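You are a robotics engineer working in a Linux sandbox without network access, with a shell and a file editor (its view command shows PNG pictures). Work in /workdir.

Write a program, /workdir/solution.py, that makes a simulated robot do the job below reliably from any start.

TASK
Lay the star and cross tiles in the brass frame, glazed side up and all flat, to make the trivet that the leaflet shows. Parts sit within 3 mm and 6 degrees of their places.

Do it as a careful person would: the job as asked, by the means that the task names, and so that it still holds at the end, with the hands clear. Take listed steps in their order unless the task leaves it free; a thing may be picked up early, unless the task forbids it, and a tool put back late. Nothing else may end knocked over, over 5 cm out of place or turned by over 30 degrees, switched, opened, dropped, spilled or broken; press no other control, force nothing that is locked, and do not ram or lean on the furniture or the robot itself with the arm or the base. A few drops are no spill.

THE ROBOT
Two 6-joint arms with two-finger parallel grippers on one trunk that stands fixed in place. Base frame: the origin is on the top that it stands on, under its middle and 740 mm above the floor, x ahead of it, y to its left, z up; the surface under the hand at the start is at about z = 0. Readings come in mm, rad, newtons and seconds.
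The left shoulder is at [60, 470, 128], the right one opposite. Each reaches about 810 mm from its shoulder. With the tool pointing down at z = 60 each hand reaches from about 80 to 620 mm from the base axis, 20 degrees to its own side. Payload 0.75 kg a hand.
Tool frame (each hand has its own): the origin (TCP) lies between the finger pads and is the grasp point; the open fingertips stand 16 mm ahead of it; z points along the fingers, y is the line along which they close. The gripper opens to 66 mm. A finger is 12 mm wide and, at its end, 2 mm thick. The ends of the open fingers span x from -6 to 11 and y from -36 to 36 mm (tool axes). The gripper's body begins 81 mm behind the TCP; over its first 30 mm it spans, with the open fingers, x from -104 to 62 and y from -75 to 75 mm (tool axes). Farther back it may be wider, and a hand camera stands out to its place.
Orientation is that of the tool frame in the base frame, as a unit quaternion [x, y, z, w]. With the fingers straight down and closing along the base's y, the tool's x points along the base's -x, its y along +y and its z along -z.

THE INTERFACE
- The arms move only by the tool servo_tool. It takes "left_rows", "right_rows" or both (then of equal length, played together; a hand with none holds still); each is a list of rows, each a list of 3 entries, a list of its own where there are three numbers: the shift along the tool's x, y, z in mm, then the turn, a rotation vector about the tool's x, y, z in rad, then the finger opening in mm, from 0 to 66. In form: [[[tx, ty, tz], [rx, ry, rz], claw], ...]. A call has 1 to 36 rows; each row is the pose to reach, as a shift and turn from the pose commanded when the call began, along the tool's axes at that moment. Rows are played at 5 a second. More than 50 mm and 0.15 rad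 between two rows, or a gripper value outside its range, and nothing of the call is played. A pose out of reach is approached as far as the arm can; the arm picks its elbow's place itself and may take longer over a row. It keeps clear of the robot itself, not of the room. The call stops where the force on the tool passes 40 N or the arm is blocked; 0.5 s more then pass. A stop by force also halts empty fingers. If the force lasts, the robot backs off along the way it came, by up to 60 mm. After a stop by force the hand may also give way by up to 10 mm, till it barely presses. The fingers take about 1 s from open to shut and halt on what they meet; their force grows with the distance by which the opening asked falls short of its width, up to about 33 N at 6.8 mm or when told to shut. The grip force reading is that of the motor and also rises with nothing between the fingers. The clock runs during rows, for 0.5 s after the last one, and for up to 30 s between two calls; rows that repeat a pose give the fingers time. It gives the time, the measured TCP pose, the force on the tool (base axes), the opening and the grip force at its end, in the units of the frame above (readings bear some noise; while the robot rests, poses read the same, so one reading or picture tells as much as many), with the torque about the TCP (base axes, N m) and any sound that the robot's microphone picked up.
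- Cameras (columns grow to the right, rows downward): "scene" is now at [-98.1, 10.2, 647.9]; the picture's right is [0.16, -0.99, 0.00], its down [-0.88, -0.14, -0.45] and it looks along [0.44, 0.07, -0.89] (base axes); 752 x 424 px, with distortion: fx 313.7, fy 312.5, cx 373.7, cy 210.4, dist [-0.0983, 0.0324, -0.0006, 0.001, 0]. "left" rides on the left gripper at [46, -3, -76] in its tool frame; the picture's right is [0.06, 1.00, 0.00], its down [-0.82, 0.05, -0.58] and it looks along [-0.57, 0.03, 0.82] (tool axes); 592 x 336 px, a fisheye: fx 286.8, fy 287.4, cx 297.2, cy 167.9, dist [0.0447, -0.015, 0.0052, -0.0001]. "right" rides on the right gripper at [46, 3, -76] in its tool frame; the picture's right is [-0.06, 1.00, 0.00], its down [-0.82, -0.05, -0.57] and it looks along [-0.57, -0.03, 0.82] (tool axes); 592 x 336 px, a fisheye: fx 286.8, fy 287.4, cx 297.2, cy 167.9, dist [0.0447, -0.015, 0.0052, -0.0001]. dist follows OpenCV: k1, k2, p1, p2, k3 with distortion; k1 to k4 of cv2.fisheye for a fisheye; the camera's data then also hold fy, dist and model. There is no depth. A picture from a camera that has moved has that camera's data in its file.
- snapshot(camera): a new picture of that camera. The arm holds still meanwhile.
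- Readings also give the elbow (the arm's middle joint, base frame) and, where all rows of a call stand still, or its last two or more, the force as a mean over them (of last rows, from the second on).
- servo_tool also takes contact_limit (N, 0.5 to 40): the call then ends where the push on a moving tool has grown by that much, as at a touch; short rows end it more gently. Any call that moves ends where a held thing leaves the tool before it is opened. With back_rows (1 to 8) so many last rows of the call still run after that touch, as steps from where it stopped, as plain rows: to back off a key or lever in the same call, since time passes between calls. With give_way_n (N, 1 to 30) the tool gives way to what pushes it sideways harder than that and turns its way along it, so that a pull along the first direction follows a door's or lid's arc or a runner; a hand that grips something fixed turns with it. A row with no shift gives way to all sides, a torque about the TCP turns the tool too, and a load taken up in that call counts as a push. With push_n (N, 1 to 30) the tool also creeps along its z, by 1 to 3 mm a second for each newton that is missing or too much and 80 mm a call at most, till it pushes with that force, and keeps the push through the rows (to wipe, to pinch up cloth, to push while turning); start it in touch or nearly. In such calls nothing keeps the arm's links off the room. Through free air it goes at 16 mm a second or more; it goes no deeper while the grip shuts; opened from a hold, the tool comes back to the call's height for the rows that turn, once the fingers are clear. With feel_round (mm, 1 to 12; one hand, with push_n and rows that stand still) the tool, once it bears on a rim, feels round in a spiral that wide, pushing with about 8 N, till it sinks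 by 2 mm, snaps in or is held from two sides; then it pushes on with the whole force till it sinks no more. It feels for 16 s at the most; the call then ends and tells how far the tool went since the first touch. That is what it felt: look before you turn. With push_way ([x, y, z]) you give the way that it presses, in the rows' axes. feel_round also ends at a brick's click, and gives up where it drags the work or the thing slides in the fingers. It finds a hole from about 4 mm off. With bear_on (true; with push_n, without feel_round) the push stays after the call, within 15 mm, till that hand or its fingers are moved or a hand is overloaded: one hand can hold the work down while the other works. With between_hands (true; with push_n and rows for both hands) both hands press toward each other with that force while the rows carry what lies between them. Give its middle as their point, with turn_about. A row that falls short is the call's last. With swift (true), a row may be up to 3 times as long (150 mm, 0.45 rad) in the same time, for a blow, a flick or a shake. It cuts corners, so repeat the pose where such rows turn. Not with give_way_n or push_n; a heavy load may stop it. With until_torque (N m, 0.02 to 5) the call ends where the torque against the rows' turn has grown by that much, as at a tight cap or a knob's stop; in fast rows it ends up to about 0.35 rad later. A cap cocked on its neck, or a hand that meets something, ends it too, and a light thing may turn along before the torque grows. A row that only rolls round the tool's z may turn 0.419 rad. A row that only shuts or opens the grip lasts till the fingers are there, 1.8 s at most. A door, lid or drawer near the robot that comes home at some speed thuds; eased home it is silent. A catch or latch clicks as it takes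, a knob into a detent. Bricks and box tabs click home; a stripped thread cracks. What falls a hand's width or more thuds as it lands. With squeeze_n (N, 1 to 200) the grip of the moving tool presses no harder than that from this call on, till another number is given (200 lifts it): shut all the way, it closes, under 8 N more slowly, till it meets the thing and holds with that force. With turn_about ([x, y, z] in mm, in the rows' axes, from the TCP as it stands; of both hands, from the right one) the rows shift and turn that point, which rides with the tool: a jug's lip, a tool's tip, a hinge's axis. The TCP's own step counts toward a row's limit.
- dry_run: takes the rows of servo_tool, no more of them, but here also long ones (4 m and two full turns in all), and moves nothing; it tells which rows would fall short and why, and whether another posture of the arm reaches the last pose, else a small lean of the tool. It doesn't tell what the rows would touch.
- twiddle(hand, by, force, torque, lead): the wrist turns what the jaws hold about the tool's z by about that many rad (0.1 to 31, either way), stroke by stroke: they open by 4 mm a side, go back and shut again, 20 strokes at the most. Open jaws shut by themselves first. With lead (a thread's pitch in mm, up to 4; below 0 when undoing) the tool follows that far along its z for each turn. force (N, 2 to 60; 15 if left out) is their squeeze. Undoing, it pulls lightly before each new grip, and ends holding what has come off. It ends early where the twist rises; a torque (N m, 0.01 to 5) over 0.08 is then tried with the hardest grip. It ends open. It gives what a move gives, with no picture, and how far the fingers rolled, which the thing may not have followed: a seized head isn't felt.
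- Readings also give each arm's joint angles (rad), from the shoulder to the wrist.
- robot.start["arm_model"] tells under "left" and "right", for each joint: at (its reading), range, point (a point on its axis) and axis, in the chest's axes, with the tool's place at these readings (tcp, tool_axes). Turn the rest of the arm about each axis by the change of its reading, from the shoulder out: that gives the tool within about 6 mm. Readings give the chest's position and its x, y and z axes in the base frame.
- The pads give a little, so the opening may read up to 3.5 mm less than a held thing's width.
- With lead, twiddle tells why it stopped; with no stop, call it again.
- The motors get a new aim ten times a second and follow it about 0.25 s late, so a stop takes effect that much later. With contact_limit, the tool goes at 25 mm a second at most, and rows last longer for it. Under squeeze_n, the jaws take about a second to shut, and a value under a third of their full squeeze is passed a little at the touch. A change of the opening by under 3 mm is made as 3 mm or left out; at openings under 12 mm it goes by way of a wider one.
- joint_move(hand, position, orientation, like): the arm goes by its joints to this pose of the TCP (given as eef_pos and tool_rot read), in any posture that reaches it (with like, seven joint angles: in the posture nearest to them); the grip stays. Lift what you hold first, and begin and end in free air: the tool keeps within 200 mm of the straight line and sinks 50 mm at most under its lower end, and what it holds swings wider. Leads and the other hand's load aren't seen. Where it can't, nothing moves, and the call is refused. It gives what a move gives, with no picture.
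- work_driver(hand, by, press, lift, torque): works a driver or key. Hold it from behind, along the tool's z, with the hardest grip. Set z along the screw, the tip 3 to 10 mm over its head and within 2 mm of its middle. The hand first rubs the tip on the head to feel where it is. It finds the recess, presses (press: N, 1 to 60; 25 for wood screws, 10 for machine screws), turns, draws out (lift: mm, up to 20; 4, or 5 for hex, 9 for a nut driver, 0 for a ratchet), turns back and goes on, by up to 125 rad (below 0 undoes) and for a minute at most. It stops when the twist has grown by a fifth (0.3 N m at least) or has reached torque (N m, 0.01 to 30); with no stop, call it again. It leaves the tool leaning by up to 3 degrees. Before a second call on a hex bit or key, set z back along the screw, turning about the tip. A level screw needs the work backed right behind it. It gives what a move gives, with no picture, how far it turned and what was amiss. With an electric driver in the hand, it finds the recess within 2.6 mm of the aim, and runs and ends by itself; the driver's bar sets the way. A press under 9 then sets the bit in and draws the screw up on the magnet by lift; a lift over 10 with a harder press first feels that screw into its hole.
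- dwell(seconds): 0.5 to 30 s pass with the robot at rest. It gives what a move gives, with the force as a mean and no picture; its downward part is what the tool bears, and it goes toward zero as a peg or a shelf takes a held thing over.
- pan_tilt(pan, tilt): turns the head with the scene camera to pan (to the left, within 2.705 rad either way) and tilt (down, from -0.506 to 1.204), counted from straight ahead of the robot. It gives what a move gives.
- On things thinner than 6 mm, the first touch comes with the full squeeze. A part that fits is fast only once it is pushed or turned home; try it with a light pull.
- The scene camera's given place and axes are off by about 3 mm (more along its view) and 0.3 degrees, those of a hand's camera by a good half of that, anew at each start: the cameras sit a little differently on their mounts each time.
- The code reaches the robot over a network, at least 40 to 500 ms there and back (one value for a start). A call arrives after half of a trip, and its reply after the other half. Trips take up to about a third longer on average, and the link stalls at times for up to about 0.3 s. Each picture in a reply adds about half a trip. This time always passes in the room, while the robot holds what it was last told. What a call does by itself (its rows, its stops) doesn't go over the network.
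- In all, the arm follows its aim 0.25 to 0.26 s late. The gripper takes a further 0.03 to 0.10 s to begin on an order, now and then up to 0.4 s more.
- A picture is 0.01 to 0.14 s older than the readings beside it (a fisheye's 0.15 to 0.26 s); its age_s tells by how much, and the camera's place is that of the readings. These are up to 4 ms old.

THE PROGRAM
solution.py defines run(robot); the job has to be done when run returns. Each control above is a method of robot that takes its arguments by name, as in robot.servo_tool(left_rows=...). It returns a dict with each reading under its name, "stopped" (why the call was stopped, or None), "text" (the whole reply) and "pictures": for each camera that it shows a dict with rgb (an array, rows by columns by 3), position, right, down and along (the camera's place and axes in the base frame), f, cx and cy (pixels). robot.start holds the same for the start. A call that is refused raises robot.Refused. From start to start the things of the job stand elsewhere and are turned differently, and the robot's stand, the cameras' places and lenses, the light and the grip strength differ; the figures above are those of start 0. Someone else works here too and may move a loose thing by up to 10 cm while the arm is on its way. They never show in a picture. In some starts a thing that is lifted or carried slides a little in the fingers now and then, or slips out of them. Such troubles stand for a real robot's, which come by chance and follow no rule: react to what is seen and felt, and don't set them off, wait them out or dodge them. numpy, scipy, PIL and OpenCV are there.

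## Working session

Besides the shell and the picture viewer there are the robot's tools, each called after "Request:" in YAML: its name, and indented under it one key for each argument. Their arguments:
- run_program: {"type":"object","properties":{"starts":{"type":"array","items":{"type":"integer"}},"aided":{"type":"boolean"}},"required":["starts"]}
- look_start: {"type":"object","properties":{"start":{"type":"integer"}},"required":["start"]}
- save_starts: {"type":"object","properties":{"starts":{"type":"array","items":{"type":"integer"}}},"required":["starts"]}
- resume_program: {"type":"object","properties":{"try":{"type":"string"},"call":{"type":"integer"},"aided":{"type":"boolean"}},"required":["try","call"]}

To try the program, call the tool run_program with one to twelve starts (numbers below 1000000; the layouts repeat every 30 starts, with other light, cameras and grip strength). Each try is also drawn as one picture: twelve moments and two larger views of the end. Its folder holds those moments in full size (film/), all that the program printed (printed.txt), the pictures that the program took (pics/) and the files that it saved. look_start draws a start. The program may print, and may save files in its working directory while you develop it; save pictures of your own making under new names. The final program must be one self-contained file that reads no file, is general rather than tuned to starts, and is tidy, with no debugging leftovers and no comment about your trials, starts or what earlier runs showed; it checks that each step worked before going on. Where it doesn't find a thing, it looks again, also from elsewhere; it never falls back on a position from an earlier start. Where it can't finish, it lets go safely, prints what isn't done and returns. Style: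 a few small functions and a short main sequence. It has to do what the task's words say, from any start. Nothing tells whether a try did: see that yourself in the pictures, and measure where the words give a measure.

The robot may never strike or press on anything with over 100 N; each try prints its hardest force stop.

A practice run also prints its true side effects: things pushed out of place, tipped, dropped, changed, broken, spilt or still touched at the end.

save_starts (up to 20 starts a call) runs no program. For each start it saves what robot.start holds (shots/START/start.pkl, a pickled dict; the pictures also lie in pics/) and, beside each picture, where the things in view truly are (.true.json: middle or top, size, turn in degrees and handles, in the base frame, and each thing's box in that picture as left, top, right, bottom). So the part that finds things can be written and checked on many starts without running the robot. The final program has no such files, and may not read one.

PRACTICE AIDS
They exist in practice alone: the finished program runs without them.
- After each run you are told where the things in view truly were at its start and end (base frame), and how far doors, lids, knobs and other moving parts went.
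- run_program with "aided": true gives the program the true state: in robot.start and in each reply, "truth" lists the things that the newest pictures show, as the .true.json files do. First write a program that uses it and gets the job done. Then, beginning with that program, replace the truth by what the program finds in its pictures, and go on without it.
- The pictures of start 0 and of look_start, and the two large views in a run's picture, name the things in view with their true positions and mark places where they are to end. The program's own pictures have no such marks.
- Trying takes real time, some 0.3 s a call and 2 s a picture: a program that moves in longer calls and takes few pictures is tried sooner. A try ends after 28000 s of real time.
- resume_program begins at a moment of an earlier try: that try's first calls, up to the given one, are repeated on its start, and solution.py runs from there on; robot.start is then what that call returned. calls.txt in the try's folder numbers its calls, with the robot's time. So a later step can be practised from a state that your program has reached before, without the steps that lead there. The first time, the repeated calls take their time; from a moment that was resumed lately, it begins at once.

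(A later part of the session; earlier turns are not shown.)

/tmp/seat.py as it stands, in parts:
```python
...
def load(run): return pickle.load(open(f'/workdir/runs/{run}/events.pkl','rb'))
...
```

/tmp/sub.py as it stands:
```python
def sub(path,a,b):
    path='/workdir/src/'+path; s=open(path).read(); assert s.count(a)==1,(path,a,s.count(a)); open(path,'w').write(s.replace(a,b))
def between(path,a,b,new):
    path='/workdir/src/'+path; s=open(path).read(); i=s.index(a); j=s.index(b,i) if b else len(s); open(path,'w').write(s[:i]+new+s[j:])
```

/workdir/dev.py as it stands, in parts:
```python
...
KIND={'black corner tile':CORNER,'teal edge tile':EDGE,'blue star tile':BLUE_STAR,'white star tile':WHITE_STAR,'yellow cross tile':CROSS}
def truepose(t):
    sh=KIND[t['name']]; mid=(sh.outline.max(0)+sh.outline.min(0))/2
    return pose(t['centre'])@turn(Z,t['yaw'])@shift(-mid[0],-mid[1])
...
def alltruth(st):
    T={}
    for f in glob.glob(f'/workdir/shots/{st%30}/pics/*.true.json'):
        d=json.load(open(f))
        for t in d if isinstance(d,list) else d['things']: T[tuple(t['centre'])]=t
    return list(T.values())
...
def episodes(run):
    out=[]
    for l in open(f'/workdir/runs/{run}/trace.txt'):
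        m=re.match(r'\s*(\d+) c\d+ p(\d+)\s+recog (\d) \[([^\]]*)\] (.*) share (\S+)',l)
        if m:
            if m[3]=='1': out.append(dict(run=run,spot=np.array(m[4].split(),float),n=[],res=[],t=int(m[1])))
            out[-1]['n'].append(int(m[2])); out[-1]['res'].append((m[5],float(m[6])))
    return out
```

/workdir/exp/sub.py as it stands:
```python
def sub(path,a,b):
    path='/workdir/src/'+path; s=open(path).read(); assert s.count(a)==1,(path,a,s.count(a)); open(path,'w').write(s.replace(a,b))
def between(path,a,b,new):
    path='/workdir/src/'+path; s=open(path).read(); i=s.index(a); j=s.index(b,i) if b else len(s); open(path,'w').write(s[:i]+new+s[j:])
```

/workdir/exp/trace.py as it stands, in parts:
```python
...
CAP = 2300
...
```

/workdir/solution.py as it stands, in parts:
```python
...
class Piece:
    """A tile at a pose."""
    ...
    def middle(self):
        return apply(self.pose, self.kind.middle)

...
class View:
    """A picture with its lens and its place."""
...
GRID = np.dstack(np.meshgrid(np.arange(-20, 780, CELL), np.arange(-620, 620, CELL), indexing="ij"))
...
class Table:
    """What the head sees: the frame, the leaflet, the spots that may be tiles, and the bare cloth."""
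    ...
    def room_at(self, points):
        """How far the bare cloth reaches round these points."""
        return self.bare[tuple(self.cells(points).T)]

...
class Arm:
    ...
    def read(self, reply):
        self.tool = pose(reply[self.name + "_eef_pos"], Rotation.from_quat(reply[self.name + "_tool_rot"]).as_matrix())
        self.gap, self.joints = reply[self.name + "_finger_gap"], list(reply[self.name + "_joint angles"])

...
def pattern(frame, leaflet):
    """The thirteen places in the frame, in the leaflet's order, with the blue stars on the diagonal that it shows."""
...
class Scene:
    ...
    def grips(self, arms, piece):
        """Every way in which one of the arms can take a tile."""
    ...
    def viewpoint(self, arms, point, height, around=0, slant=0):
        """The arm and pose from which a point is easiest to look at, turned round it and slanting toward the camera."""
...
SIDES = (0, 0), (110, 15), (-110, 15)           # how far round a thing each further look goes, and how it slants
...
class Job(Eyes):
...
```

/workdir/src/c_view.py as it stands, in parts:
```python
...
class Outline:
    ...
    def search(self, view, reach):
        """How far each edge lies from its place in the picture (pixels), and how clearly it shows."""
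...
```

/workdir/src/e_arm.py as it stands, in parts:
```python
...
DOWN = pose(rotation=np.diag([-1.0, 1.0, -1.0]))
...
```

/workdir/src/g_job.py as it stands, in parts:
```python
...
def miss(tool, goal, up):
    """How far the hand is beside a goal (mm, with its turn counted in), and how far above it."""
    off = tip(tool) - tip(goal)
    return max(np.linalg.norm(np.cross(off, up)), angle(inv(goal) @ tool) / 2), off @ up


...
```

```bash
cd /workdir; export OMP_NUM_THREADS=1 OPENBLAS_NUM_THREADS=1; cat > lint.py <<'E'
import ast,builtins,sys,re
src=open('/workdir/solution.py').read(); tree=ast.parse(src)
defined=set(dir(builtins))
for n in ast.walk(tree):
    if isinstance(n,(ast.FunctionDef,ast.ClassDef)): defined.add(n.name)
    elif isinstance(n,ast.arg): defined.add(n.arg)
    elif isinstance(n,ast.Name) and isinstance(n.ctx,ast.Store): defined.add(n.id)
    elif isinstance(n,ast.alias): defined.add((n.asname or n.name).split('.')[0])
    elif isinstance(n,ast.ExceptHandler) and n.name: defined.add(n.name)
print('undefined',{n.id for n in ast.walk(tree) if isinstance(n,ast.Name) and n.id not in defined})
attrs={n.attr for n in ast.walk(tree) if isinstance(n,ast.Attribute) and isinstance(n.ctx,ast.Store)}|defined
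print('attrs',{n.attr for n in ast.walk(tree) if isinstance(n,ast.Attribute) and isinstance(n.value,ast.Name) and n.value.id in('self','job','arm','table') and n.attr not in attrs})
print('unused',[n.name for n in ast.walk(tree) if isinstance(n,(ast.FunctionDef,ast.ClassDef)) and len(re.findall(r'\b'+n.name+r'\b',src))<2])
print('long',[i+1 for i,l in enumerate(src.split('\n')) if len(l)>125][:20])
E
python3 lint.py; cat > /tmp/t9.py <<'E'
exec(open('/workdir/dev.py').read())
class R: pass
for st in (1,3,7,8,11,15,19,22,26,29):
    D=pickle.load(open(f'/workdir/runs/007_start{st}/log.pkl','rb'))
    pic=[e for e in D['log'] if e['kind']=='snap' and e['hand']=='scene'][0]['r']['pictures']['scene']
    r=R(); r.start=pickle.load(open(f'/workdir/shots/{st}/start.pkl','rb'))
    j=Job(r); j.table=Table(View(pic)); j.frame=j.table.frame; j.places=pattern(j.frame,j.table.leaflet)
    truth=[x for x in alltruth(st) if x['name'] in KIND]
    j.loose=[Piece(KIND[x['name']],truepose(x)) for x in truth]
    spots=GRID[::12,::12].reshape(-1,2); room=j.table.room_at(spots)
    print(st,'spots',[(int((room>n)[spots[:,1]*s>0].sum())) for n in (36,50,58) for s in (1,-1)],'min grips',sorted((len(list(j.grips(j.arms,p))),p.kind.name) for p in j.loose)[:2],'views',sum(j.viewpoint(j.arms,p.middle(),70,*s)[0] is None for p in j.loose for s in SIDES))
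E
python3 /tmp/t9.py
```

```text
undefined set()
attrs set()
unused ['__getattr__']
long [711, 1309, 1450, 1475, 1477, 1478, 1480, 1481, 1483, 1492, 1493, 1494, 1496, 1502, 1503]
1 spots [149, 159, 110, 108, 81, 85] min grips [(13, 'edge'), (21, 'edge')] views 0
3 spots [119, 238, 71, 199, 52, 163] min grips [(21, 'corner'), (22, 'edge')] views 0
7 spots [162, 159, 112, 126, 86, 89] min grips [(13, 'corner'), (18, 'corner')] views 0
8 spots [166, 186, 126, 141, 101, 115] min grips [(14, 'blue star'), (15, 'corner')] views 0
11 spots [173, 143, 117, 102, 99, 81] min grips [(9, 'edge'), (9, 'edge')] views 0
15 spots [175, 199, 143, 165, 101, 138] min grips [(18, 'edge'), (20, 'corner')] views 0
19 spots [164, 160, 114, 120, 91, 88] min grips [(3, 'corner'), (21, 'corner')] views 0
22 spots [196, 174, 147, 136, 123, 119] min grips [(15, 'corner'), (17, 'edge')] views 0
26 spots [172, 177, 122, 129, 101, 105] min grips [(16, 'corner'), (18, 'corner')] views 0
29 spots [164, 168, 122, 118, 97, 94] min grips [(18, 'edge'), (23, 'corner')] views 0
```

Request:
run_program:
  starts: [2,4,6,7,8,11,13,15,19,22,26,29]
  aided: true

```text
start 2: the program ran to its end; ended at 1328 s after 651 calls; force stops 0; side effects: none; picture: runs/014_start2/film.png
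truly, at the start (base frame, mm): brass trivet frame middle [260.0, -30.0, 10.0], turned -88.0 degrees; black corner tile middle [396.0, 390.0, 16.0], turned -1.0 degrees; teal edge tile middle [416.0, 276.0, 11.0], turned -40.0 degrees; blue star tile middle [255.0, 400.0, 13.0], turned -175.0 degrees; black corner tile middle [396.0, -175.0, 16.0], turned -3.0 degrees; teal edge tile middle [259.0, -185.0, 16.0], turned 5.0 degrees; white star tile middle [195.0, 241.0, 16.0], turned 166.0 degrees; black corner tile middle [351.0, 200.0, 16.0], turned 31.0 degrees; teal edge tile middle [300.0, 113.0, 16.0], turned 115.0 degrees; blue star tile middle [169.0, -211.0, 13.0], turned -102.0 degrees; black corner tile middle [315.0, -250.0, 16.0], turned 117.0 degrees; teal edge tile middle [228.0, -336.0, 16.0], turned 165.0 degrees; white star tile middle [226.0, -430.0, 14.0], turned 122.0 degrees; yellow cross tile middle [193.0, 123.0, 16.0], turned -139.0 degrees; brown felt board middle [295.0, 245.0, 5.0], turned -90.0 degrees; trivet leaflet middle [575.0, 10.0, 133.0], turned -92.0 degrees
truly, at the end (base frame, mm): brass trivet frame middle [260.0, -30.0, 10.0], turned -88.0 degrees; black corner tile middle [308.0, 23.0, 16.0], turned -178.0 degrees; teal edge tile middle [210.0, -31.0, 16.0], turned -88.0 degrees; blue star tile middle [226.0, 2.0, 16.0], turned 137.0 degrees; black corner tile middle [211.0, -83.0, 16.0], turned 2.0 degrees; teal edge tile middle [264.0, -80.0, 16.0], turned 2.0 degrees; white star tile middle [291.0, 5.0, 16.0], turned 137.0 degrees; black corner tile middle [208.0, 18.0, 16.0], turned -88.0 degrees; teal edge tile middle [257.0, 21.0, 16.0], turned -178.0 degrees; blue star tile middle [295.0, -61.0, 16.0], turned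 -131.0 degrees; black corner tile middle [313.0, -77.0, 16.0], turned 93.0 degrees; teal edge tile middle [310.0, -27.0, 16.0], turned 94.0 degrees; white star tile middle [227.0, -65.0, 16.0], turned -179.0 degrees; yellow cross tile middle [260.0, -30.0, 16.0], turned -87.0 degrees; red felt board middle [290.0, -285.0, 5.0], turned -92.0 degrees; brown felt board middle [295.0, 245.0, 5.0], turned -90.0 degrees
The trivet is laid.

start 4: the program ran to its end; ended at 1164 s after 571 calls; force stops 0; side effects: none; picture: runs/014_start4/film.png
truly, at the start (base frame, mm): brass trivet frame middle [261.0, -25.0, 10.0], turned -83.0 degrees; black corner tile middle [362.0, 392.0, 16.0], turned 79.0 degrees; teal edge tile middle [385.0, 244.0, 16.0], turned -105.0 degrees; blue star tile middle [243.0, 342.0, 16.0], turned -90.0 degrees; black corner tile middle [428.0, -322.0, 7.0], turned -31.0 degrees; teal edge tile middle [426.0, -231.0, 7.0], turned -92.0 degrees; white star tile middle [243.0, 245.0, 16.0], turned -83.0 degrees; black corner tile middle [236.0, 410.0, 7.0], turned 62.0 degrees; teal edge tile middle [406.0, 149.0, 16.0], turned -10.0 degrees; blue star tile middle [406.0, -434.0, 13.0], turned 11.0 degrees; black corner tile middle [383.0, -155.0, 16.0], turned -155.0 degrees; teal edge tile middle [276.0, -429.0, 14.0], turned -54.0 degrees; white star tile middle [258.0, -182.0, 16.0], turned 175.0 degrees; yellow cross tile middle [214.0, 154.0, 16.0], turned -19.0 degrees; brown felt board middle [295.0, 245.0, 5.0], turned -90.0 degrees; red felt board middle [290.0, -280.0, 5.0], turned -91.0 degrees
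truly, at the end (base frame, mm): brass trivet frame middle [261.0, -25.0, 10.0], turned -83.0 degrees; black corner tile middle [205.0, 19.0, 16.0], turned -82.0 degrees; teal edge tile middle [254.0, 24.0, 16.0], turned -172.0 degrees; blue star tile middle [224.0, 3.0, 16.0], turned -128.0 degrees; black corner tile middle [316.0, -68.0, 16.0], turned 97.0 degrees; teal edge tile middle [266.0, -75.0, 16.0], turned 8.0 degrees; white star tile middle [289.0, 11.0, 16.0], turned -82.0 degrees; black corner tile middle [304.0, 32.0, 16.0], turned -173.0 degrees; teal edge tile middle [211.0, -32.0, 16.0], turned -82.0 degrees; blue star tile middle [297.0, -55.0, 16.0], turned 97.0 degrees; black corner tile middle [217.0, -81.0, 16.0], turned 7.0 degrees; teal edge tile middle [310.0, -18.0, 16.0], turned 98.0 degrees; white star tile middle [232.0, -63.0, 16.0], turned -173.0 degrees; yellow cross tile middle [260.0, -25.0, 16.0], turned 8.0 degrees; red felt board middle [290.0, -280.0, 5.0], turned -91.0 degrees; brown felt board middle [295.0, 245.0, 5.0], turned -90.0 degrees
The trivet is laid.

start 6: the program ran to its end; ended at 1669 s after 771 calls; force stops 0; side effects: none; picture: runs/014_start6/film.png
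truly, at the start (base frame, mm): brass trivet frame middle [265.0, -38.0, 10.0], turned -89.0 degrees; black corner tile middle [321.0, 228.0, 16.0], turned -74.0 degrees; teal edge tile middle [266.0, 283.0, 16.0], turned -103.0 degrees; blue star tile middle [168.0, 351.0, 13.0], turned 57.0 degrees; black corner tile middle [384.0, -159.0, 16.0], turned -162.0 degrees; teal edge tile middle [351.0, -312.0, 16.0], turned 45.0 degrees; white star tile middle [330.0, 397.0, 15.0], turned -156.0 degrees; black corner tile middle [264.0, 140.0, 16.0], turned 32.0 degrees; teal edge tile middle [411.0, 204.0, 11.0], turned -22.0 degrees; blue star tile middle [240.0, -344.0, 16.0], turned 44.0 degrees; black corner tile middle [230.0, -437.0, 12.0], turned -84.0 degrees; teal edge tile middle [333.0, -418.0, 16.0], turned 110.0 degrees; white star tile middle [224.0, -194.0, 16.0], turned 172.0 degrees; yellow cross tile middle [182.0, 131.0, 16.0], turned 117.0 degrees; red felt board middle [295.0, -285.0, 5.0], turned -90.0 degrees; trivet leaflet middle [576.0, -64.0, 133.0], turned -92.0 degrees
truly, at the end (base frame, mm): brass trivet frame middle [265.0, -38.0, 10.0], turned -89.0 degrees; black corner tile middle [214.0, 11.0, 16.0], turned -88.0 degrees; teal edge tile middle [265.0, 12.0, 16.0], turned -179.0 degrees; blue star tile middle [232.0, -5.0, 16.0], turned -89.0 degrees; black corner tile middle [316.0, -86.0, 16.0], turned 91.0 degrees; teal edge tile middle [266.0, -88.0, 16.0], turned 1.0 degrees; white star tile middle [297.0, -5.0, 16.0], turned 136.0 degrees; black corner tile middle [315.0, 14.0, 16.0], turned -179.0 degrees; teal edge tile middle [215.0, -39.0, 16.0], turned -89.0 degrees; blue star tile middle [299.0, -70.0, 16.0],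 turned 136.0 degrees; black corner tile middle [216.0, -89.0, 16.0], turned 0.0 degrees; teal edge tile middle [315.0, -37.0, 16.0], turned 91.0 degrees; white star tile middle [232.0, -73.0, 16.0], turned 180.0 degrees; yellow cross tile middle [265.0, -38.0, 16.0], turned -179.0 degrees; red felt board middle [295.0, -285.0, 5.0], turned -90.0 degrees; brown felt board middle [290.0, 253.0, 5.0], turned -91.0 degrees
Taking a new look: the hand doesn't come to rest where it should
Taking a new look: the frame isn't where it was
Taking a new look: the hand doesn't come to rest where it should
Taking a new look: the frame isn't where it was
Taking a new look: the frame isn't where it was
Taking a new look: the edge tile isn't where it was
The trivet is laid.

start 7: the program ran to its end; ended at 1497 s after 662 calls; force stops 0; side effects: none; picture: runs/014_start7/film.png
truly, at the start (base frame, mm): brass trivet frame middle [247.0, -11.0, 10.0], turned -88.0 degrees; black corner tile middle [424.0, 221.0, 16.0], turned 90.0 degrees; teal edge tile middle [422.0, 359.0, 10.0], turned -7.0 degrees; blue star tile middle [243.0, 342.0, 16.0], turned -90.0 degrees; black corner tile middle [221.0, -173.0, 16.0], turned 166.0 degrees; teal edge tile middle [406.0, -279.0, 15.0], turned 174.0 degrees; white star tile middle [328.0, 309.0, 16.0], turned 10.0 degrees; black corner tile middle [429.0, 282.0, 16.0], turned -117.0 degrees; teal edge tile middle [296.0, 124.0, 16.0], turned 148.0 degrees; blue star tile middle [182.0, -248.0, 16.0], turned 174.0 degrees; black corner tile middle [263.0, -130.0, 16.0], turned -151.0 degrees; teal edge tile middle [341.0, -414.0, 16.0], turned -87.0 degrees; white star tile middle [263.0, -393.0, 16.0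], turned -118.0 degrees; yellow cross tile middle [194.0, 133.0, 16.0], turned 67.0 degrees; red felt board middle [290.0, -278.0, 5.0], turned -86.0 degrees; brown felt board middle [295.0, 245.0, 5.0], turned -90.0 degrees
truly, at the end (base frame, mm): brass trivet frame middle [247.0, -11.0, 10.0], turned -88.0 degrees; black corner tile middle [296.0, 41.0, 16.0], turned -178.0 degrees; teal edge tile middle [197.0, -14.0, 16.0], turned -87.0 degrees; blue star tile middle [212.0, 21.0, 16.0], turned -132.0 degrees; black corner tile middle [298.0, -59.0, 16.0], turned 91.0 degrees; teal edge tile middle [296.0, -9.0, 16.0], turned 92.0 degrees; white star tile middle [278.0, 24.0, 16.0], turned -43.0 degrees; black corner tile middle [195.0, 38.0, 16.0], turned -88.0 degrees; teal edge tile middle [245.0, 40.0, 16.0], turned -178.0 degrees; blue star tile middle [280.0, -43.0, 16.0], turned -178.0 degrees; black corner tile middle [198.0, -63.0, 16.0], turned 1.0 degrees; teal edge tile middle [248.0, -61.0, 16.0], turned 2.0 degrees; white star tile middle [214.0, -46.0, 16.0], turned -89.0 degrees; yellow cross tile middle [246.0, -10.0, 16.0], turned 92.0 degrees; red felt board middle [290.0, -278.0, 5.0], turned -86.0 degrees; brown felt board middle [295.0, 245.0, 5.0], turned -90.0 degrees
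Taking a new look: the hand doesn't come to rest where it should
Taking a new look: the hand doesn't come to rest where it should
The trivet is laid.

start 8: the program ran to its end; ended at 1366 s after 576 calls; force stops 0; side effects: none; picture: runs/014_start8/film.png
truly, at the start (base frame, mm): brass trivet frame middle [203.0, 1.0, 10.0], turned -1.0 degrees; black corner tile middle [250.0, 260.0, 16.0], turned 135.0 degrees; teal edge tile middle [339.0, 280.0, 16.0], turned 0.0 degrees; blue star tile middle [198.0, 389.0, 14.0], turned 179.0 degrees; black corner tile middle [422.0, -235.0, 0.0], turned -110.0 degrees; teal edge tile middle [306.0, -151.0, 16.0], turned 135.0 degrees; white star tile middle [172.0, 244.0, 16.0], turned 19.0 degrees; black corner tile middle [347.0, 372.0, 16.0], turned 30.0 degrees; teal edge tile middle [364.0, 123.0, 16.0], turned -43.0 degrees; blue star tile middle [208.0, -213.0, 16.0], turned 27.0 degrees; black corner tile middle [352.0, -224.0, 16.0], turned -123.0 degrees; teal edge tile middle [322.0, -396.0, 16.0], turned -52.0 degrees; white star tile middle [219.0, -368.0, 16.0], turned -20.0 degrees; yellow cross tile middle [266.0, 176.0, 16.0], turned 172.0 degrees; red felt board middle [288.0, -264.0, 5.0], turned -95.0 degrees; brown felt board middle [284.0, 240.0, 5.0], turned -90.0 degrees
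truly, at the end (base frame, mm): brass trivet frame middle [203.0, 1.0, 10.0], turned -1.0 degrees; black corner tile middle [154.0, 52.0, 16.0], turned -90.0 degrees; teal edge tile middle [205.0, 51.0, 16.0], turned 179.0 degrees; blue star tile middle [171.0, 33.0, 16.0], turned 134.0 degrees; black corner tile middle [153.0, -49.0, 16.0], turned 0.0 degrees; teal edge tile middle [254.0, 0.0, 16.0], turned 90.0 degrees; white star tile middle [237.0, 33.0, 16.0], turned 44.0 degrees; black corner tile middle [254.0, 50.0, 16.0], turned 180.0 degrees; teal edge tile middle [153.0, 1.0, 16.0], turned -91.0 degrees; blue star tile middle [236.0, -33.0, 16.0], turned 45.0 degrees; black corner tile middle [253.0, -50.0, 16.0], turned 90.0 degrees; teal edge tile middle [202.0, -49.0, 16.0], turned -1.0 degrees; white star tile middle [169.0, -32.0, 16.0], turned -46.0 degrees; yellow cross tile middle [204.0, 0.0, 16.0], turned 180.0 degrees; red felt board middle [288.0, -264.0, 5.0], turned -95.0 degrees; brown felt board middle [284.0, 240.0, 5.0], turned -90.0 degrees
The trivet is laid.

start 11: the program ran to its end; ended at 2040 s after 980 calls; force stops 0; side effects: none; picture: runs/014_start11/film.png
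truly, at the start (base frame, mm): brass trivet frame middle [228.0, -17.0, 10.0], turned -96.0 degrees; black corner tile middle [420.0, 286.0, 7.0], turned -137.0 degrees; teal edge tile middle [325.0, 257.0, 16.0], turned -137.0 degrees; blue star tile middle [271.0, 372.0, 16.0], turned 57.0 degrees; black corner tile middle [200.0, -123.0, 16.0], turned -172.0 degrees; teal edge tile middle [413.0, -194.0, 12.0], turned 95.0 degrees; white star tile middle [181.0, 264.0, 16.0], turned 90.0 degrees; black corner tile middle [405.0, 385.0, 7.0], turned 114.0 degrees; teal edge tile middle [404.0, 111.0, 16.0], turned 92.0 degrees; blue star tile middle [316.0, -314.0, 16.0], turned -161.0 degrees; black corner tile middle [404.0, -271.0, 16.0], turned -101.0 degrees; teal edge tile middle [413.0, -366.0, 16.0], turned -155.0 degrees; white star tile middle [254.0, -418.0, 15.0], turned 105.0 degrees; yellow cross tile middle [183.0, 151.0, 16.0], turned -143.0 degrees; red felt board middle [298.0, -269.0, 5.0], turned -86.0 degrees; brown felt board middle [278.0, 243.0, 5.0], turned -93.0 degrees
truly, at the end (base frame, mm): brass trivet frame middle [228.0, -17.0, 10.0], turned -96.0 degrees; black corner tile middle [185.0, 38.0, 16.0], turned -98.0 degrees; teal edge tile middle [234.0, 32.0, 16.0], turned 173.0 degrees; blue star tile middle [200.0, 20.0, 16.0], turned -7.0 degrees; black corner tile middle [173.0, -62.0, 16.0], turned -6.0 degrees; teal edge tile middle [278.0, -23.0, 16.0], turned 84.0 degrees; white star tile middle [265.0, 12.0, 16.0], turned 84.0 degrees; black corner tile middle [283.0, 27.0, 16.0], turned 173.0 degrees; teal edge tile middle [180.0, -11.0, 16.0], turned -97.0 degrees; blue star tile middle [259.0, -53.0, 16.0],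 turned -141.0 degrees; black corner tile middle [272.0, -72.0, 16.0], turned 84.0 degrees; teal edge tile middle [225.0, -67.0, 16.0], turned -6.0 degrees; white star tile middle [192.0, -48.0, 16.0], turned 173.0 degrees; yellow cross tile middle [229.0, -18.0, 16.0], turned -96.0 degrees; red felt board middle [298.0, -269.0, 5.0], turned -86.0 degrees; brown felt board middle [278.0, 243.0, 5.0], turned -93.0 degrees
Taking a new look: the hand doesn't come to rest where it should
Taking a new look: the hand doesn't come to rest where it should
Taking a new look: the hand doesn't come to rest where it should
Taking a new look: the hand doesn't come to rest where it should
Taking a new look: the white star tile isn't where it was
The trivet is laid.

start 13: the program ran to its end; ended at 2305 s after 1099 calls; force stops 0; side effects: none; picture: runs/014_start13/film.png
truly, at the start (base frame, mm): brass trivet frame middle [265.0, -28.0, 10.0], turned -97.0 degrees; black corner tile middle [403.0, 405.0, 16.0], turned 137.0 degrees; teal edge tile middle [326.0, 282.0, 16.0], turned 179.0 degrees; blue star tile middle [235.0, 381.0, 16.0], turned 72.0 degrees; black corner tile middle [403.0, -202.0, 16.0], turned 169.0 degrees; teal edge tile middle [407.0, -368.0, 11.0], turned -86.0 degrees; white star tile middle [318.0, 123.0, 16.0], turned 47.0 degrees; black corner tile middle [309.0, 348.0, 16.0], turned -100.0 degrees; teal edge tile middle [416.0, 215.0, 12.0], turned -85.0 degrees; blue star tile middle [173.0, -244.0, 16.0], turned -158.0 degrees; black corner tile middle [299.0, -239.0, 16.0], turned 150.0 degrees; teal edge tile middle [240.0, -326.0, 16.0], turned -175.0 degrees; white star tile middle [224.0, -441.0, 13.0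], turned -158.0 degrees; yellow cross tile middle [208.0, 138.0, 16.0], turned 27.0 degrees; brown felt board middle [295.0, 245.0, 5.0], turned -90.0 degrees; red felt board middle [278.0, -283.0, 5.0], turned -87.0 degrees
truly, at the end (base frame, mm): brass trivet frame middle [265.0, -28.0, 10.0], turned -97.0 degrees; black corner tile middle [221.0, 28.0, 16.0], turned -97.0 degrees; teal edge tile middle [215.0, -23.0, 16.0], turned -97.0 degrees; blue star tile middle [237.0, 8.0, 16.0], turned 38.0 degrees; black corner tile middle [309.0, -83.0, 16.0], turned 84.0 degrees; teal edge tile middle [260.0, -79.0, 16.0], turned -7.0 degrees; white star tile middle [301.0, 0.0, 16.0], turned 38.0 degrees; black corner tile middle [321.0, 16.0, 16.0], turned 173.0 degrees; teal edge tile middle [271.0, 20.0, 16.0], turned 173.0 degrees; blue star tile middle [294.0, -65.0, 16.0], turned -142.0 degrees; black corner tile middle [210.0, -73.0, 16.0], turned -7.0 degrees; teal edge tile middle [314.0, -35.0, 16.0], turned 84.0 degrees; white star tile middle [229.0, -57.0, 16.0], turned -97.0 degrees; yellow cross tile middle [265.0, -29.0, 16.0], turned 84.0 degrees; red felt board middle [278.0, -283.0, 5.0], turned -87.0 degrees; brown felt board middle [295.0, 245.0, 5.0], turned -90.0 degrees
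Taking a new look: the corner tile isn't where it was
Taking a new look: the hand doesn't come to rest where it should
Taking a new look: the left arm didn't get there: stopped in row 10 (left hand): the held thing left the tool; the commanded pose is now the measured one
Taking a new look: the frame isn't where it was
Taking a new look: the left arm didn't get there: stopped in row 7 (left hand): the held thing left the tool; the commanded pose is now the measured one
The trivet is laid.

start 15: the program ran to its end; ended at 1556 s after 602 calls; force stops 0; side effects: none; picture: runs/014_start15/film.png
truly, at the start (base frame, mm): brass trivet frame middle [219.0, -7.0, 10.0], turned -99.0 degrees; black corner tile middle [159.0, 235.0, 16.0], turned -111.0 degrees; teal edge tile middle [274.0, 162.0, 16.0], turned -52.0 degrees; blue star tile middle [224.0, 391.0, 16.0], turned 30.0 degrees; black corner tile middle [340.0, -122.0, 16.0], turned -77.0 degrees; teal edge tile middle [421.0, -299.0, 10.0], turned -149.0 degrees; white star tile middle [265.0, 295.0, 16.0], turned 57.0 degrees; black corner tile middle [355.0, 310.0, 16.0], turned 60.0 degrees; teal edge tile middle [384.0, 181.0, 16.0], turned -27.0 degrees; blue star tile middle [186.0, -257.0, 16.0], turned 162.0 degrees; black corner tile middle [357.0, -445.0, 0.0], turned -169.0 degrees; teal edge tile middle [371.0, -219.0, 16.0], turned -70.0 degrees; white star tile middle [258.0, -158.0, 16.0], turned 171.0 degrees; yellow cross tile middle [181.0, 164.0, 14.0], turned 98.0 degrees; trivet leaflet middle [587.0, -54.0, 133.0], turned -90.0 degrees; red felt board middle [292.0, -288.0, 5.0], turned -87.0 degrees
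truly, at the end (base frame, mm): brass trivet frame middle [219.0, -7.0, 10.0], turned -99.0 degrees; black corner tile middle [275.0, 34.0, 16.0], turned 171.0 degrees; teal edge tile middle [226.0, 42.0, 16.0], turned 172.0 degrees; blue star tile middle [191.0, 30.0, 16.0], turned -8.0 degrees; black corner tile middle [261.0, -64.0, 16.0], turned 81.0 degrees; teal edge tile middle [212.0, -56.0, 16.0], turned -9.0 degrees; white star tile middle [255.0, 21.0, 16.0], turned 37.0 degrees; black corner tile middle [177.0, 50.0, 16.0], turned -98.0 degrees; teal edge tile middle [170.0, 1.0, 16.0], turned -99.0 degrees; blue star tile middle [247.0, -45.0, 16.0], turned 172.0 degrees; black corner tile middle [163.0, -49.0, 16.0], turned -9.0 degrees; teal edge tile middle [268.0, -14.0, 16.0], turned 81.0 degrees; white star tile middle [182.0, -35.0, 16.0], turned 171.0 degrees; yellow cross tile middle [219.0, -6.0, 16.0], turned 172.0 degrees; red felt board middle [292.0, -288.0, 5.0], turned -87.0 degrees; brown felt board middle [287.0, 269.0, 5.0], turned -83.0 degrees
The trivet is laid.

start 19: the program ran to its end; ended at 1757 s after 757 calls; force stops 0; side effects: none; picture: runs/014_start19/film.png
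truly, at the start (base frame, mm): brass trivet frame middle [317.0, 19.0, 10.0], turned 166.0 degrees; black corner tile middle [190.0, 416.0, 5.0], turned 129.0 degrees; teal edge tile middle [381.0, 359.0, 16.0], turned -8.0 degrees; blue star tile middle [294.0, 441.0, 14.0], turned -145.0 degrees; black corner tile middle [410.0, -389.0, 0.0], turned -94.0 degrees; teal edge tile middle [402.0, -237.0, 16.0], turned -57.0 degrees; white star tile middle [411.0, 440.0, 14.0], turned -45.0 degrees; black corner tile middle [352.0, 271.0, 16.0], turned -109.0 degrees; teal edge tile middle [243.0, 334.0, 16.0], turned 103.0 degrees; blue star tile middle [180.0, -147.0, 16.0], turned -98.0 degrees; black corner tile middle [398.0, -141.0, 16.0], turned -118.0 degrees; teal edge tile middle [258.0, -186.0, 16.0], turned 105.0 degrees; white star tile middle [279.0, -382.0, 16.0], turned 68.0 degrees; yellow cross tile middle [220.0, 195.0, 16.0], turned -25.0 degrees; trivet leaflet middle [581.0, 66.0, 133.0], turned -88.0 degrees; red felt board middle [288.0, -257.0, 5.0], turned -92.0 degrees
truly, at the end (base frame, mm): brass trivet frame middle [318.0, 19.0, 10.0], turned 166.0 degrees; black corner tile middle [190.0, 416.0, 5.0], turned 129.0 degrees; teal edge tile middle [381.0, 359.0, 16.0], turned -8.0 degrees; blue star tile middle [342.0, 533.0, 7.0], turned -152.0 degrees; black corner tile middle [353.0, -42.0, 16.0], turned 75.0 degrees; teal edge tile middle [402.0, -237.0, 16.0], turned -57.0 degrees; white star tile middle [411.0, 440.0, 14.0], turned -45.0 degrees; black corner tile middle [282.0, 79.0, 16.0], turned -105.0 degrees; teal edge tile middle [116.0, 188.0, 7.0], turned -174.0 degrees; blue star tile middle [180.0, -147.0, 16.0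], turned -98.0 degrees; black corner tile middle [257.0, -17.0, 16.0], turned -14.0 degrees; teal edge tile middle [258.0, -186.0, 16.0], turned 105.0 degrees; white star tile middle [279.0, -382.0, 16.0], turned 68.0 degrees; yellow cross tile middle [220.0, 195.0, 16.0], turned -25.0 degrees; brown felt board middle [320.0, 290.0, 5.0], turned -89.0 degrees; red felt board middle [288.0, -257.0, 5.0], turned -92.0 degrees
 left arm didn't get there: left hand out of reach, approached as far as the arm can
Taking a new look: it found no way there; nothing moved
Taking a new look: there is no way to take the corner tile
Taking a new look: there is no way to take the corner tile
Taking a new look: there is no way to take the corner tile
Taking a new look: there is no way to take the corner tile
Taking a new look: there is no way to take the corner tile
Taking a new look: there is no way to take the corner tile
Taking a new look: there is no way to take the corner tile
Taking a new look: there is no way to take the corner tile
Taking a new look: there is no way to take the corner tile
Taking a new look: there is no way to take the corner tile
Taking a new look: there is no way to take the corner tile
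Taking a new look: there is no way to take the corner tile
Taking a new look: there is no way to take the corner tile
Taking a new look: there is no way to take the corner tile
Taking a new look: there is no way to take the corner tile
Taking a new look: there is no way to take the corner tile
Taking a new look: there is no way to take the corner tile
Taking a new look: there is no way to take the corner tile
Taking a new look: there is no way to take the corner tile
Taking a new look: there is no way to take the corner tile
Taking a new look: there is no way to take the corner tile
Taking a new look: there is no way to take the corner tile
Taking a new look: there is no way to take the corner tile
Taking a new look: there is no way to take the corner tile
Taking a new look: there is no way to take the corner tile
Taking a new look: there is no way to take the corner tile
Taking a new look: there is no way to take the corner tile
Taking a new look: there is no way to take the corner tile
Taking a new look: there is no way to take the corner tile
Taking a new look: there is no way to take the corner tile
Taking a new look: there is no way to take the corner tile
Taking a new look: there is no way to take the corner tile
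Taking a new look: there is no way to take the corner tile
Taking a new look: there is no way to take the corner tile
Taking a new look: there is no way to take the corner tile
Not done: one corner tile isn't laid; one edge tile isn't laid; one edge tile isn't laid; one edge tile isn't laid; one edge tile isn't laid; one blue star tile isn't laid; one blue star tile isn't laid; one white star tile isn't laid; one white star tile isn't laid; one cross tile isn't laid

start 22: the program ran to its end; ended at 1330 s after 613 calls; force stops 1, the hardest at 40 N; side effects: none; picture: runs/014_start22/film.png
truly, at the start (base frame, mm): brass trivet frame middle [240.0, 1.0, 10.0], turned -86.0 degrees; black corner tile middle [428.0, 137.0, 7.0], turned -21.0 degrees; teal edge tile middle [311.0, 182.0, 16.0], turned -55.0 degrees; blue star tile middle [172.0, 349.0, 16.0], turned -107.0 degrees; black corner tile middle [375.0, -139.0, 16.0], turned 39.0 degrees; teal edge tile middle [280.0, -184.0, 16.0], turned -6.0 degrees; white star tile middle [199.0, 192.0, 16.0], turned 152.0 degrees; black corner tile middle [358.0, 65.0, 7.0], turned -4.0 degrees; teal edge tile middle [405.0, 290.0, 9.0], turned -98.0 degrees; blue star tile middle [225.0, -295.0, 16.0], turned -20.0 degrees; black corner tile middle [364.0, -207.0, 16.0], turned 96.0 degrees; teal edge tile middle [396.0, -313.0, 16.0], turned -70.0 degrees; white star tile middle [180.0, -162.0, 15.0], turned -137.0 degrees; yellow cross tile middle [309.0, 322.0, 16.0], turned 177.0 degrees; brown felt board middle [276.0, 251.0, 5.0], turned -90.0 degrees; trivet leaflet middle [556.0, -117.0, 133.0], turned -89.0 degrees
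truly, at the end (base frame, mm): brass trivet frame middle [240.0, 1.0, 10.0], turned -86.0 degrees; black corner tile middle [287.0, 55.0, 16.0], turned -176.0 degrees; teal edge tile middle [290.0, 5.0, 16.0], turned 93.0 degrees; blue star tile middle [204.0, 31.0, 16.0], turned -176.0 degrees; black corner tile middle [194.0, -52.0, 16.0], turned 5.0 degrees; teal edge tile middle [190.0, -2.0, 16.0], turned -86.0 degrees; white star tile middle [272.0, 38.0, 16.0], turned 139.0 degrees; black corner tile middle [186.0, 47.0, 16.0], turned -86.0 degrees; teal edge tile middle [236.0, 50.0, 16.0], turned -174.0 degrees; blue star tile middle [275.0, -31.0, 16.0], turned 4.0 degrees; black corner tile middle [293.0, -45.0, 16.0], turned 96.0 degrees; teal edge tile middle [243.0, -49.0, 16.0], turned 3.0 degrees; white star tile middle [209.0, -35.0, 16.0], turned -175.0 degrees; yellow cross tile middle [239.0, 1.0, 16.0], turned -175.0 degrees; red felt board middle [294.0, -277.0, 5.0], turned -91.0 degrees; brown felt board middle [276.0, 251.0, 5.0], turned -90.0 degrees
Taking a new look: the right arm didn't get there: stopped in row 10 (right hand): the force on the tool passed its limit at 40 N (the readings are from after the stop); the commanded pose is now the measured one
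Taking a new look: the left arm didn't get there: stopped in row 12 (left hand): the held thing left the tool; the commanded pose is now the measured one
The trivet is laid.

start 26: the program ran to its end; ended at 2304 s after 1075 calls; force stops 0; side effects: none; picture: runs/014_start26/film.png
truly, at the start (base frame, mm): brass trivet frame middle [250.0, 46.0, 10.0], turned 90.0 degrees; black corner tile middle [193.0, 264.0, 16.0], turned -143.0 degrees; teal edge tile middle [357.0, 329.0, 16.0], turned 0.0 degrees; blue star tile middle [245.0, 437.0, 14.0], turned 160.0 degrees; black corner tile middle [409.0, -75.0, 1.0], turned -22.0 degrees; teal edge tile middle [240.0, -151.0, 16.0], turned -71.0 degrees; white star tile middle [211.0, 338.0, 16.0], turned 82.0 degrees; black corner tile middle [424.0, 259.0, 12.0], turned 22.0 degrees; teal edge tile middle [341.0, 252.0, 16.0], turned 103.0 degrees; blue star tile middle [325.0, -248.0, 16.0], turned 1.0 degrees; black corner tile middle [400.0, -232.0, 16.0], turned -71.0 degrees; teal edge tile middle [378.0, -318.0, 16.0], turned -154.0 degrees; white star tile middle [239.0, -385.0, 15.0], turned -118.0 degrees; yellow cross tile middle [175.0, 186.0, 13.0], turned 18.0 degrees; red felt board middle [299.0, -235.0, 5.0], turned -86.0 degrees; brown felt board middle [302.0, 289.0, 5.0], turned -90.0 degrees
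truly, at the end (base frame, mm): brass trivet frame middle [250.0, 46.0, 10.0], turned 90.0 degrees; black corner tile middle [301.0, 97.0, 16.0], turned -180.0 degrees; teal edge tile middle [250.0, 95.0, 16.0], turned -179.0 degrees; blue star tile middle [218.0, 78.0, 16.0], turned 93.0 degrees; black corner tile middle [300.0, -3.0, 16.0], turned 91.0 degrees; teal edge tile middle [250.0, -4.0, 16.0], turned 1.0 degrees; white star tile middle [283.0, 79.0, 16.0], turned 0.0 degrees; black corner tile middle [201.0, 96.0, 16.0], turned -88.0 degrees; teal edge tile middle [300.0, 46.0, 16.0], turned 90.0 degrees; blue star tile middle [283.0, 14.0, 16.0], turned 45.0 degrees; black corner tile middle [202.0, -3.0, 16.0], turned 1.0 degrees; teal edge tile middle [200.0, 45.0, 16.0], turned -89.0 degrees; white star tile middle [243.0, -384.0, 15.0], turned -119.0 degrees; yellow cross tile middle [175.0, 186.0, 13.0], turned 18.0 degrees; brown felt board middle [302.0, 289.0, 5.0], turned -90.0 degrees; red felt board middle [299.0, -235.0, 5.0], turned -86.0 degrees
Taking a new look: the hand doesn't come to rest where it should
Taking a new look: the hand doesn't come to rest where it should
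Taking a new look: the left arm didn't get there: stopped in row 10 (left hand): the held thing left the tool; the commanded pose is now the measured one
Taking a new look: the left arm didn't get there: stopped in row 7 (left hand): the held thing left the tool; the commanded pose is now the measured one
Taking a new look: the left arm didn't get there: stopped in row 10 (left hand): the held thing left the tool; the commanded pose is now the measured one
Taking a new look: the hand doesn't come to rest where it should
Taking a new look: the hand doesn't come to rest where it should
Taking a new look: the hand doesn't come to rest where it should
Taking a new look: the hand doesn't come to rest where it should
Taking a new look: the hand doesn't come to rest where it should
Taking a new look: the hand doesn't come to rest where it should
Taking a new look: the hand doesn't come to rest where it should
Taking a new look: the hand doesn't come to rest where it should
Taking a new look: the hand doesn't come to rest where it should
TIME UP

start 29: the program ran to its end; ended at 2302 s after 969 calls; force stops 0; side effects: none; picture: runs/014_start29/film.png
truly, at the start (base frame, mm): brass trivet frame middle [295.0, -16.0, 10.0], turned 10.0 degrees; black corner tile middle [333.0, 401.0, 16.0], turned -50.0 degrees; teal edge tile middle [376.0, 305.0, 16.0], turned 83.0 degrees; blue star tile middle [234.0, 384.0, 14.0], turned -105.0 degrees; black corner tile middle [308.0, -151.0, 16.0], turned 166.0 degrees; teal edge tile middle [347.0, -316.0, 16.0], turned 166.0 degrees; white star tile middle [221.0, 280.0, 16.0], turned -137.0 degrees; black corner tile middle [321.0, 219.0, 16.0], turned -106.0 degrees; teal edge tile middle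 [416.0, 163.0, 11.0], turned -115.0 degrees; blue star tile middle [402.0, -165.0, 16.0], turned 83.0 degrees; black corner tile middle [418.0, -399.0, 16.0], turned 89.0 degrees; teal edge tile middle [267.0, -303.0, 16.0], turned 2.0 degrees; white star tile middle [242.0, -410.0, 16.0], turned -175.0 degrees; yellow cross tile middle [275.0, 138.0, 16.0], turned -89.0 degrees; brown felt board middle [292.0, 234.0, 5.0], turned -90.0 degrees; red felt board middle [291.0, -280.0, 5.0], turned -93.0 degrees
truly, at the end (base frame, mm): brass trivet frame middle [295.0, -16.0, 10.0], turned 10.0 degrees; black corner tile middle [425.0, 460.0, 7.0], turned 92.0 degrees; teal edge tile middle [376.0, 305.0, 16.0], turned 83.0 degrees; blue star tile middle [234.0, 384.0, 14.0], turned -105.0 degrees; black corner tile middle [308.0, -151.0, 16.0], turned 166.0 degrees; teal edge tile middle [347.0, -316.0, 16.0], turned 166.0 degrees; white star tile middle [221.0, 280.0, 16.0], turned -137.0 degrees; black corner tile middle [321.0, 219.0, 16.0], turned -106.0 degrees; teal edge tile middle [416.0, 163.0, 11.0], turned -115.0 degrees; blue star tile middle [402.0, -165.0, 16.0], turned 83.0 degrees; black corner tile middle [495.0, -335.0, 16.0], turned 5.0 degrees; teal edge tile middle [146.0, -209.0, 7.0], turned -85.0 degrees; white star tile middle [242.0, -410.0, 16.0], turned -175.0 degrees; yellow cross tile middle [275.0, 138.0, 16.0], turned -89.0 degrees; red felt board middle [291.0, -280.0, 5.0], turned -93.0 degrees; trivet leaflet middle [573.0, 0.0, 133.0], turned -87.0 degrees
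TIME UP
```

```bash
cd /workdir
cat > ctx.py <<'E'
import sys,re
# usage: ctx.py run  -> what each setback interrupted
for run in sys.argv[1:]:
    last='';L=open(f'/workdir/runs/{run}/trace.txt').read().split('\n');miss=[]
    for l in L:
        if re.search(r' (TAKE|LAY|SET DOWN|NUDGE|CHECK|TOPPLE)',l): last=l; miss=[]
        m=re.search(r'miss \[\s*(\S+)\s+(\S+)\s*\]',l)
        if m: miss.append('%s/%s'%(m[1],m[2]))
        if 'SETBACK' in l and 'no way' not in l: print(run[4:],last[:110],'=>',l[l.index('SETBACK')+8:][:32],' '.join(miss[:14]))
E
python3 ctx.py 014_start{6,7,11,13,22,26}
```

```text
start6  647 c291 p118 LAY 5 held off [0.  0.7 0.5] [ 0.8 -0.7  0.2] => the hand doesn't come to rest wh 2.6/15.1 3.5/16.9 3.8/14.9 3.7/17.5 8.3/17.3 7.2/12.6 7.6/13.6
start6  749 c344 p137 CHECK 1 => the frame isn't where it was 
start6  851 c384 p151 TAKE left edge [416.8 203.8   9. ] tilt 22 lean 8 w 18.3 open 32.3 cost 2.9 => the hand doesn't come to rest wh 1.5/21.4 3.6/-0.4 2.3/22.5 1.9/23.2 3.9/0.5 2.9/23.9 1.2/21.7 3.5/1.8 1.4/22.5 3.3/0.4 2.4/21.1 4.8/0.6
start6  982 c454 p180 LAY 7 held off [-0.1 -1.4  1.9] [ 0.7 -0.6 -0.7] => the frame isn't where it was 
start6 1048 c479 p185 CHECK 3 => the frame isn't where it was 
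start6 1097 c495 p190 TAKE left edge [107.  146.    4.7] tilt 5 lean 0 w 18.3 open 32.3 cost 3.5 => the edge tile isn't where it was 
start7  176 c55 p20 TAKE right corner [ 264.7 -118.6    9.9] tilt 75 lean 90 w 14.0 open 28.0 cost -1.5 => the hand doesn't come to rest wh 1.8/26.1 3.4/0.8 1.8/25.7 3.5/1.3 1.6/26.2 3.6/0.7 2.3/25.3 3.5/2.3 1.8/25.5 4./2.1 2.1/25.7 4./0.8 1.8/26. 3.5/2.1
start7  992 c430 p167 TAKE right edge [ 411.9 -272.5   13.3] tilt 11 lean 16 w 18.3 open 32.3 cost 3.5 => the hand doesn't come to rest wh 1.7/13.7 2.6/0.8 2.7/16.8 1.8/16.4 2.8/0.6 2.2/18.1 3.6/-1.1 1.3/16.4 3.8/0.6 2.5/18. 3.4/-0.6 1.7/17.1 4.1/0.
start11  428 c164 p59 TAKE right corner [  99.3 -162.4   12.1] tilt 94 lean 90 w 14.0 open 28.0 cost -1.5 => the hand doesn't come to rest wh 1.6/24.8 3.5/0.7 1.9/23.5 4.4/1.8 2./24.8 4.7/0.2 1.7/23.6 3.9/0.8 1.6/23.6 3.4/1.1 2.2/23.7 3.7/1.2 2./23.3 3.7/0.9
start11  532 c221 p83 TAKE right corner [ 104.9 -154.9   18.2] tilt 94 lean 90 w 14.0 open 28.0 cost -1.9 => the hand doesn't come to rest wh 2.8/24.5 2.8/23.8 1.5/24.7 3.5/0.7 1.2/24.3 3.1/0.6 2./24.5 3.4/-0. 1.9/24.4 3.9/1.4 2.6/24.3 4.7/0.7
start11  619 c272 p105 TAKE right corner [ 104.5 -154.6   16.9] tilt 93 lean 90 w 14.0 open 28.0 cost 2.1 => the hand doesn't come to rest wh 1./23.8 3.4/-0.1 1.7/24.7 2.9/0.3 1.1/23.9 3.3/0.2 1.5/23.7 3.9/0.7 1.4/24.6 3.9/0.2 2./24.8 3.5/-0.6 1.5/25.1 3.6/-0.4
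start11  712 c327 p129 TAKE right corner [ 104.9 -154.    17. ] tilt 93 lean 90 w 14.0 open 28.0 cost 2.5 => the hand doesn't come to rest wh 2.1/24.5 1.9/23.9 4.2/0.5 1.5/24. 4./1. 2.5/24.7 4.9/0.4 1.8/23.6 3.9/1.5 1.4/22.8 3.6/1.5 0.9/24.4 3.5/1.3
start11 1839 c895 p355 TAKE right white star [ 250.6 -406.7   16. ] tilt 19 lean 0 w 54 open 66.0 cost 2.2 => the white star tile isn't where  
start13  479 c199 p73 TAKE right corner [ 298.1 -237.    15.8] tilt 4 lean 0 w 8.7 open 22.7 cost 0.3 => the corner tile isn't where it w 
start13  933 c416 p160 LAY 6 held off [-0.1  0.6  1.9] [ 0.3  0.2 -0.2] => the hand doesn't come to rest wh 1.4/16.4 2.8/14.8 2.8/16.1 2.5/15.5 2.7/15. 2./15.7 3./15.4
start13 1286 c599 p233 LAY 9 held off [ 0.2 -0.3 -0.2] [-0.3 -0.1 -0. ] => the left arm didn't get there: s 
start13 1378 c629 p243 NUDGE 3 [1.  2.5 0. ] [ 0.   0.  -4.6] => the frame isn't where it was 0.8/11.1
start13 1648 c761 p295 TAKE left blue star [232.3  -2.3  26.5] tilt 17 lean 0 w 54 open 66.0 cost 1.0 => the left arm didn't get there: s 0.4/20.9 1.1/-0.8
start22  228 c73 p27 SET DOWN [   4.  -188.    15.7] lean 48 tile tilt 97 => the right arm didn't get there:  
start22  997 c459 p176 LAY 9 held off [ 0.2 -0.4 -0.1] [-0.4 -0.5 -0. ] => the left arm didn't get there: s 
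start26  217 c60 p19 TAKE right corner [399.9 -77.6  -1. ] tilt 75 lean 90 w 14.0 open 28.0 cost -0.5 => the hand doesn't come to rest wh 1.5/19.7 3.4/2.2 1.5/18.2 3.2/2.8 0.9/18.8 3.5/2.4 2.6/17.6 0.4/19.2 3.3/2. 0.7/18.6 3.6/2.1 2.8/17.9 2.6/2.8
start26  317 c113 p42 TAKE right corner [409.3 -81.8  -1.1] tilt 75 lean 90 w 14.0 open 28.0 cost -1.0 => the hand doesn't come to rest wh 1.5/18.3 1.7/2.5 0.9/18.2 2.7/2.1 1.6/18.4 2.1/1.9 0.9/17.8 3.1/2. 1.5/18. 2.3/2.4 3.4/17. 2.4/16.7 2.8/2.7
start26 1228 c534 p211 LAY 9 held off [ 1.1 -0.7  0.1] [-0.1  0.5 -0.6] => the left arm didn't get there: s 
start26 1342 c592 p234 TAKE left white star [213.9 346.   15.9] tilt 2 lean 0 w 54 open 66.0 cost 1.0 => the left arm didn't get there: s 1./12.5 0.6/-0.5
start26 1419 c623 p244 TAKE left white star [215.1 347.7  15.7] tilt 2 lean 0 w 54 open 66.0 cost 1.1 => the left arm didn't get there: s 0.3/12.9 0.3/-0.3
start26 1559 c685 p268 TAKE right white star [ 232.8 -378.3   14.8] tilt 18 lean 0 w 54 open 66.0 cost 2.2 => the hand doesn't come to rest wh 2.1/20.9 2.1/21.3 4.7/-0.6 3./19.8 2.6/21.7 2.7/21.5 2.9/20.8 3.3/19.8
start26 1641 c727 p285 TAKE right white star [ 241.6 -379.2   18.1] tilt 19 lean 0 w 54 open 66.0 cost 2.3 => the hand doesn't come to rest wh 1.2/21. 3.7/0.3 3.2/21.5 3.8/21.3 3./21.6 3.3/21.7 3.7/21.9 3.4/21.9
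start26 1718 c768 p302 TAKE right white star [ 241.2 -378.7   17.9] tilt 18 lean 0 w 54 open 66.0 cost 2.5 => the hand doesn't come to rest wh 2.4/21.1 2.9/21.7 3.3/21.5 3.2/21.5 3.4/21.7 3.3/22.1 3.5/21.4
start26 1796 c807 p318 TAKE right white star [ 241.6 -379.2   18.3] tilt 19 lean 0 w 54 open 66.0 cost 2.9 => the hand doesn't come to rest wh 2.9/21.6 2.2/22.3 2./22.3 4./0.8 3.6/22.1 2.4/22.3 5.4/0.9 2.5/21.9 5.6/1.1 2.8/22.1 4.8/1.1
start26 1886 c854 p338 TAKE right white star [ 242.2 -381.2   17.6] tilt 19 lean 0 w 54 open 66.0 cost 2.9 => the hand doesn't come to rest wh 3./21.6 3.2/22.3 2.9/22.1 2.6/21.9 2.7/22.1 4.8/0.4 2.6/22.2 5.1/-0.3 2.1/21.9 4.8/1.1
start26 1969 c899 p357 TAKE right white star [ 241.2 -381.    17.2] tilt 18 lean 0 w 54 open 66.0 cost 3.7 => the hand doesn't come to rest wh 2.3/22.8 2.7/22.2 2.7/21.6 3.6/22. 2.8/21.9 2.3/22.3 4.8/0.4 3./21.3 4.6/0.1
start26 2049 c942 p375 TAKE right white star [ 242.9 -380.9   17.8] tilt 19 lean 0 w 54 open 66.0 cost 3.7 => the hand doesn't come to rest wh 1.6/21.7 4.4/0.6 2.4/21.9 3.4/21.6 3.3/22.6 3.1/21.2 3.6/21.1 2.1/21.8 4.5/0.1
start26 2133 c985 p393 TAKE right white star [ 243.8 -380.3   17.5] tilt 18 lean 0 w 54 open 66.0 cost 6.0 => the hand doesn't come to rest wh 1.9/20.5 3.6/1.1 2.5/22.2 3.1/21. 2.6/22.7 2.4/22.2 4.4/0.2 2.6/21.4 4.6/0.8 3.1/21.6
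start26 2217 c1030 p412 TAKE right white star [ 244.4 -378.    18.3] tilt 19 lean 0 w 54 open 66.0 cost 5.9 => the hand doesn't come to rest wh 1.5/20.9 3.5/-0. 1.9/21.4 4.7/0.3 2.9/21.3 2.9/21.4 3.2/22.3 2.8/20.9 4.4/1.1 2.6/21.5 4.6/1.2
```

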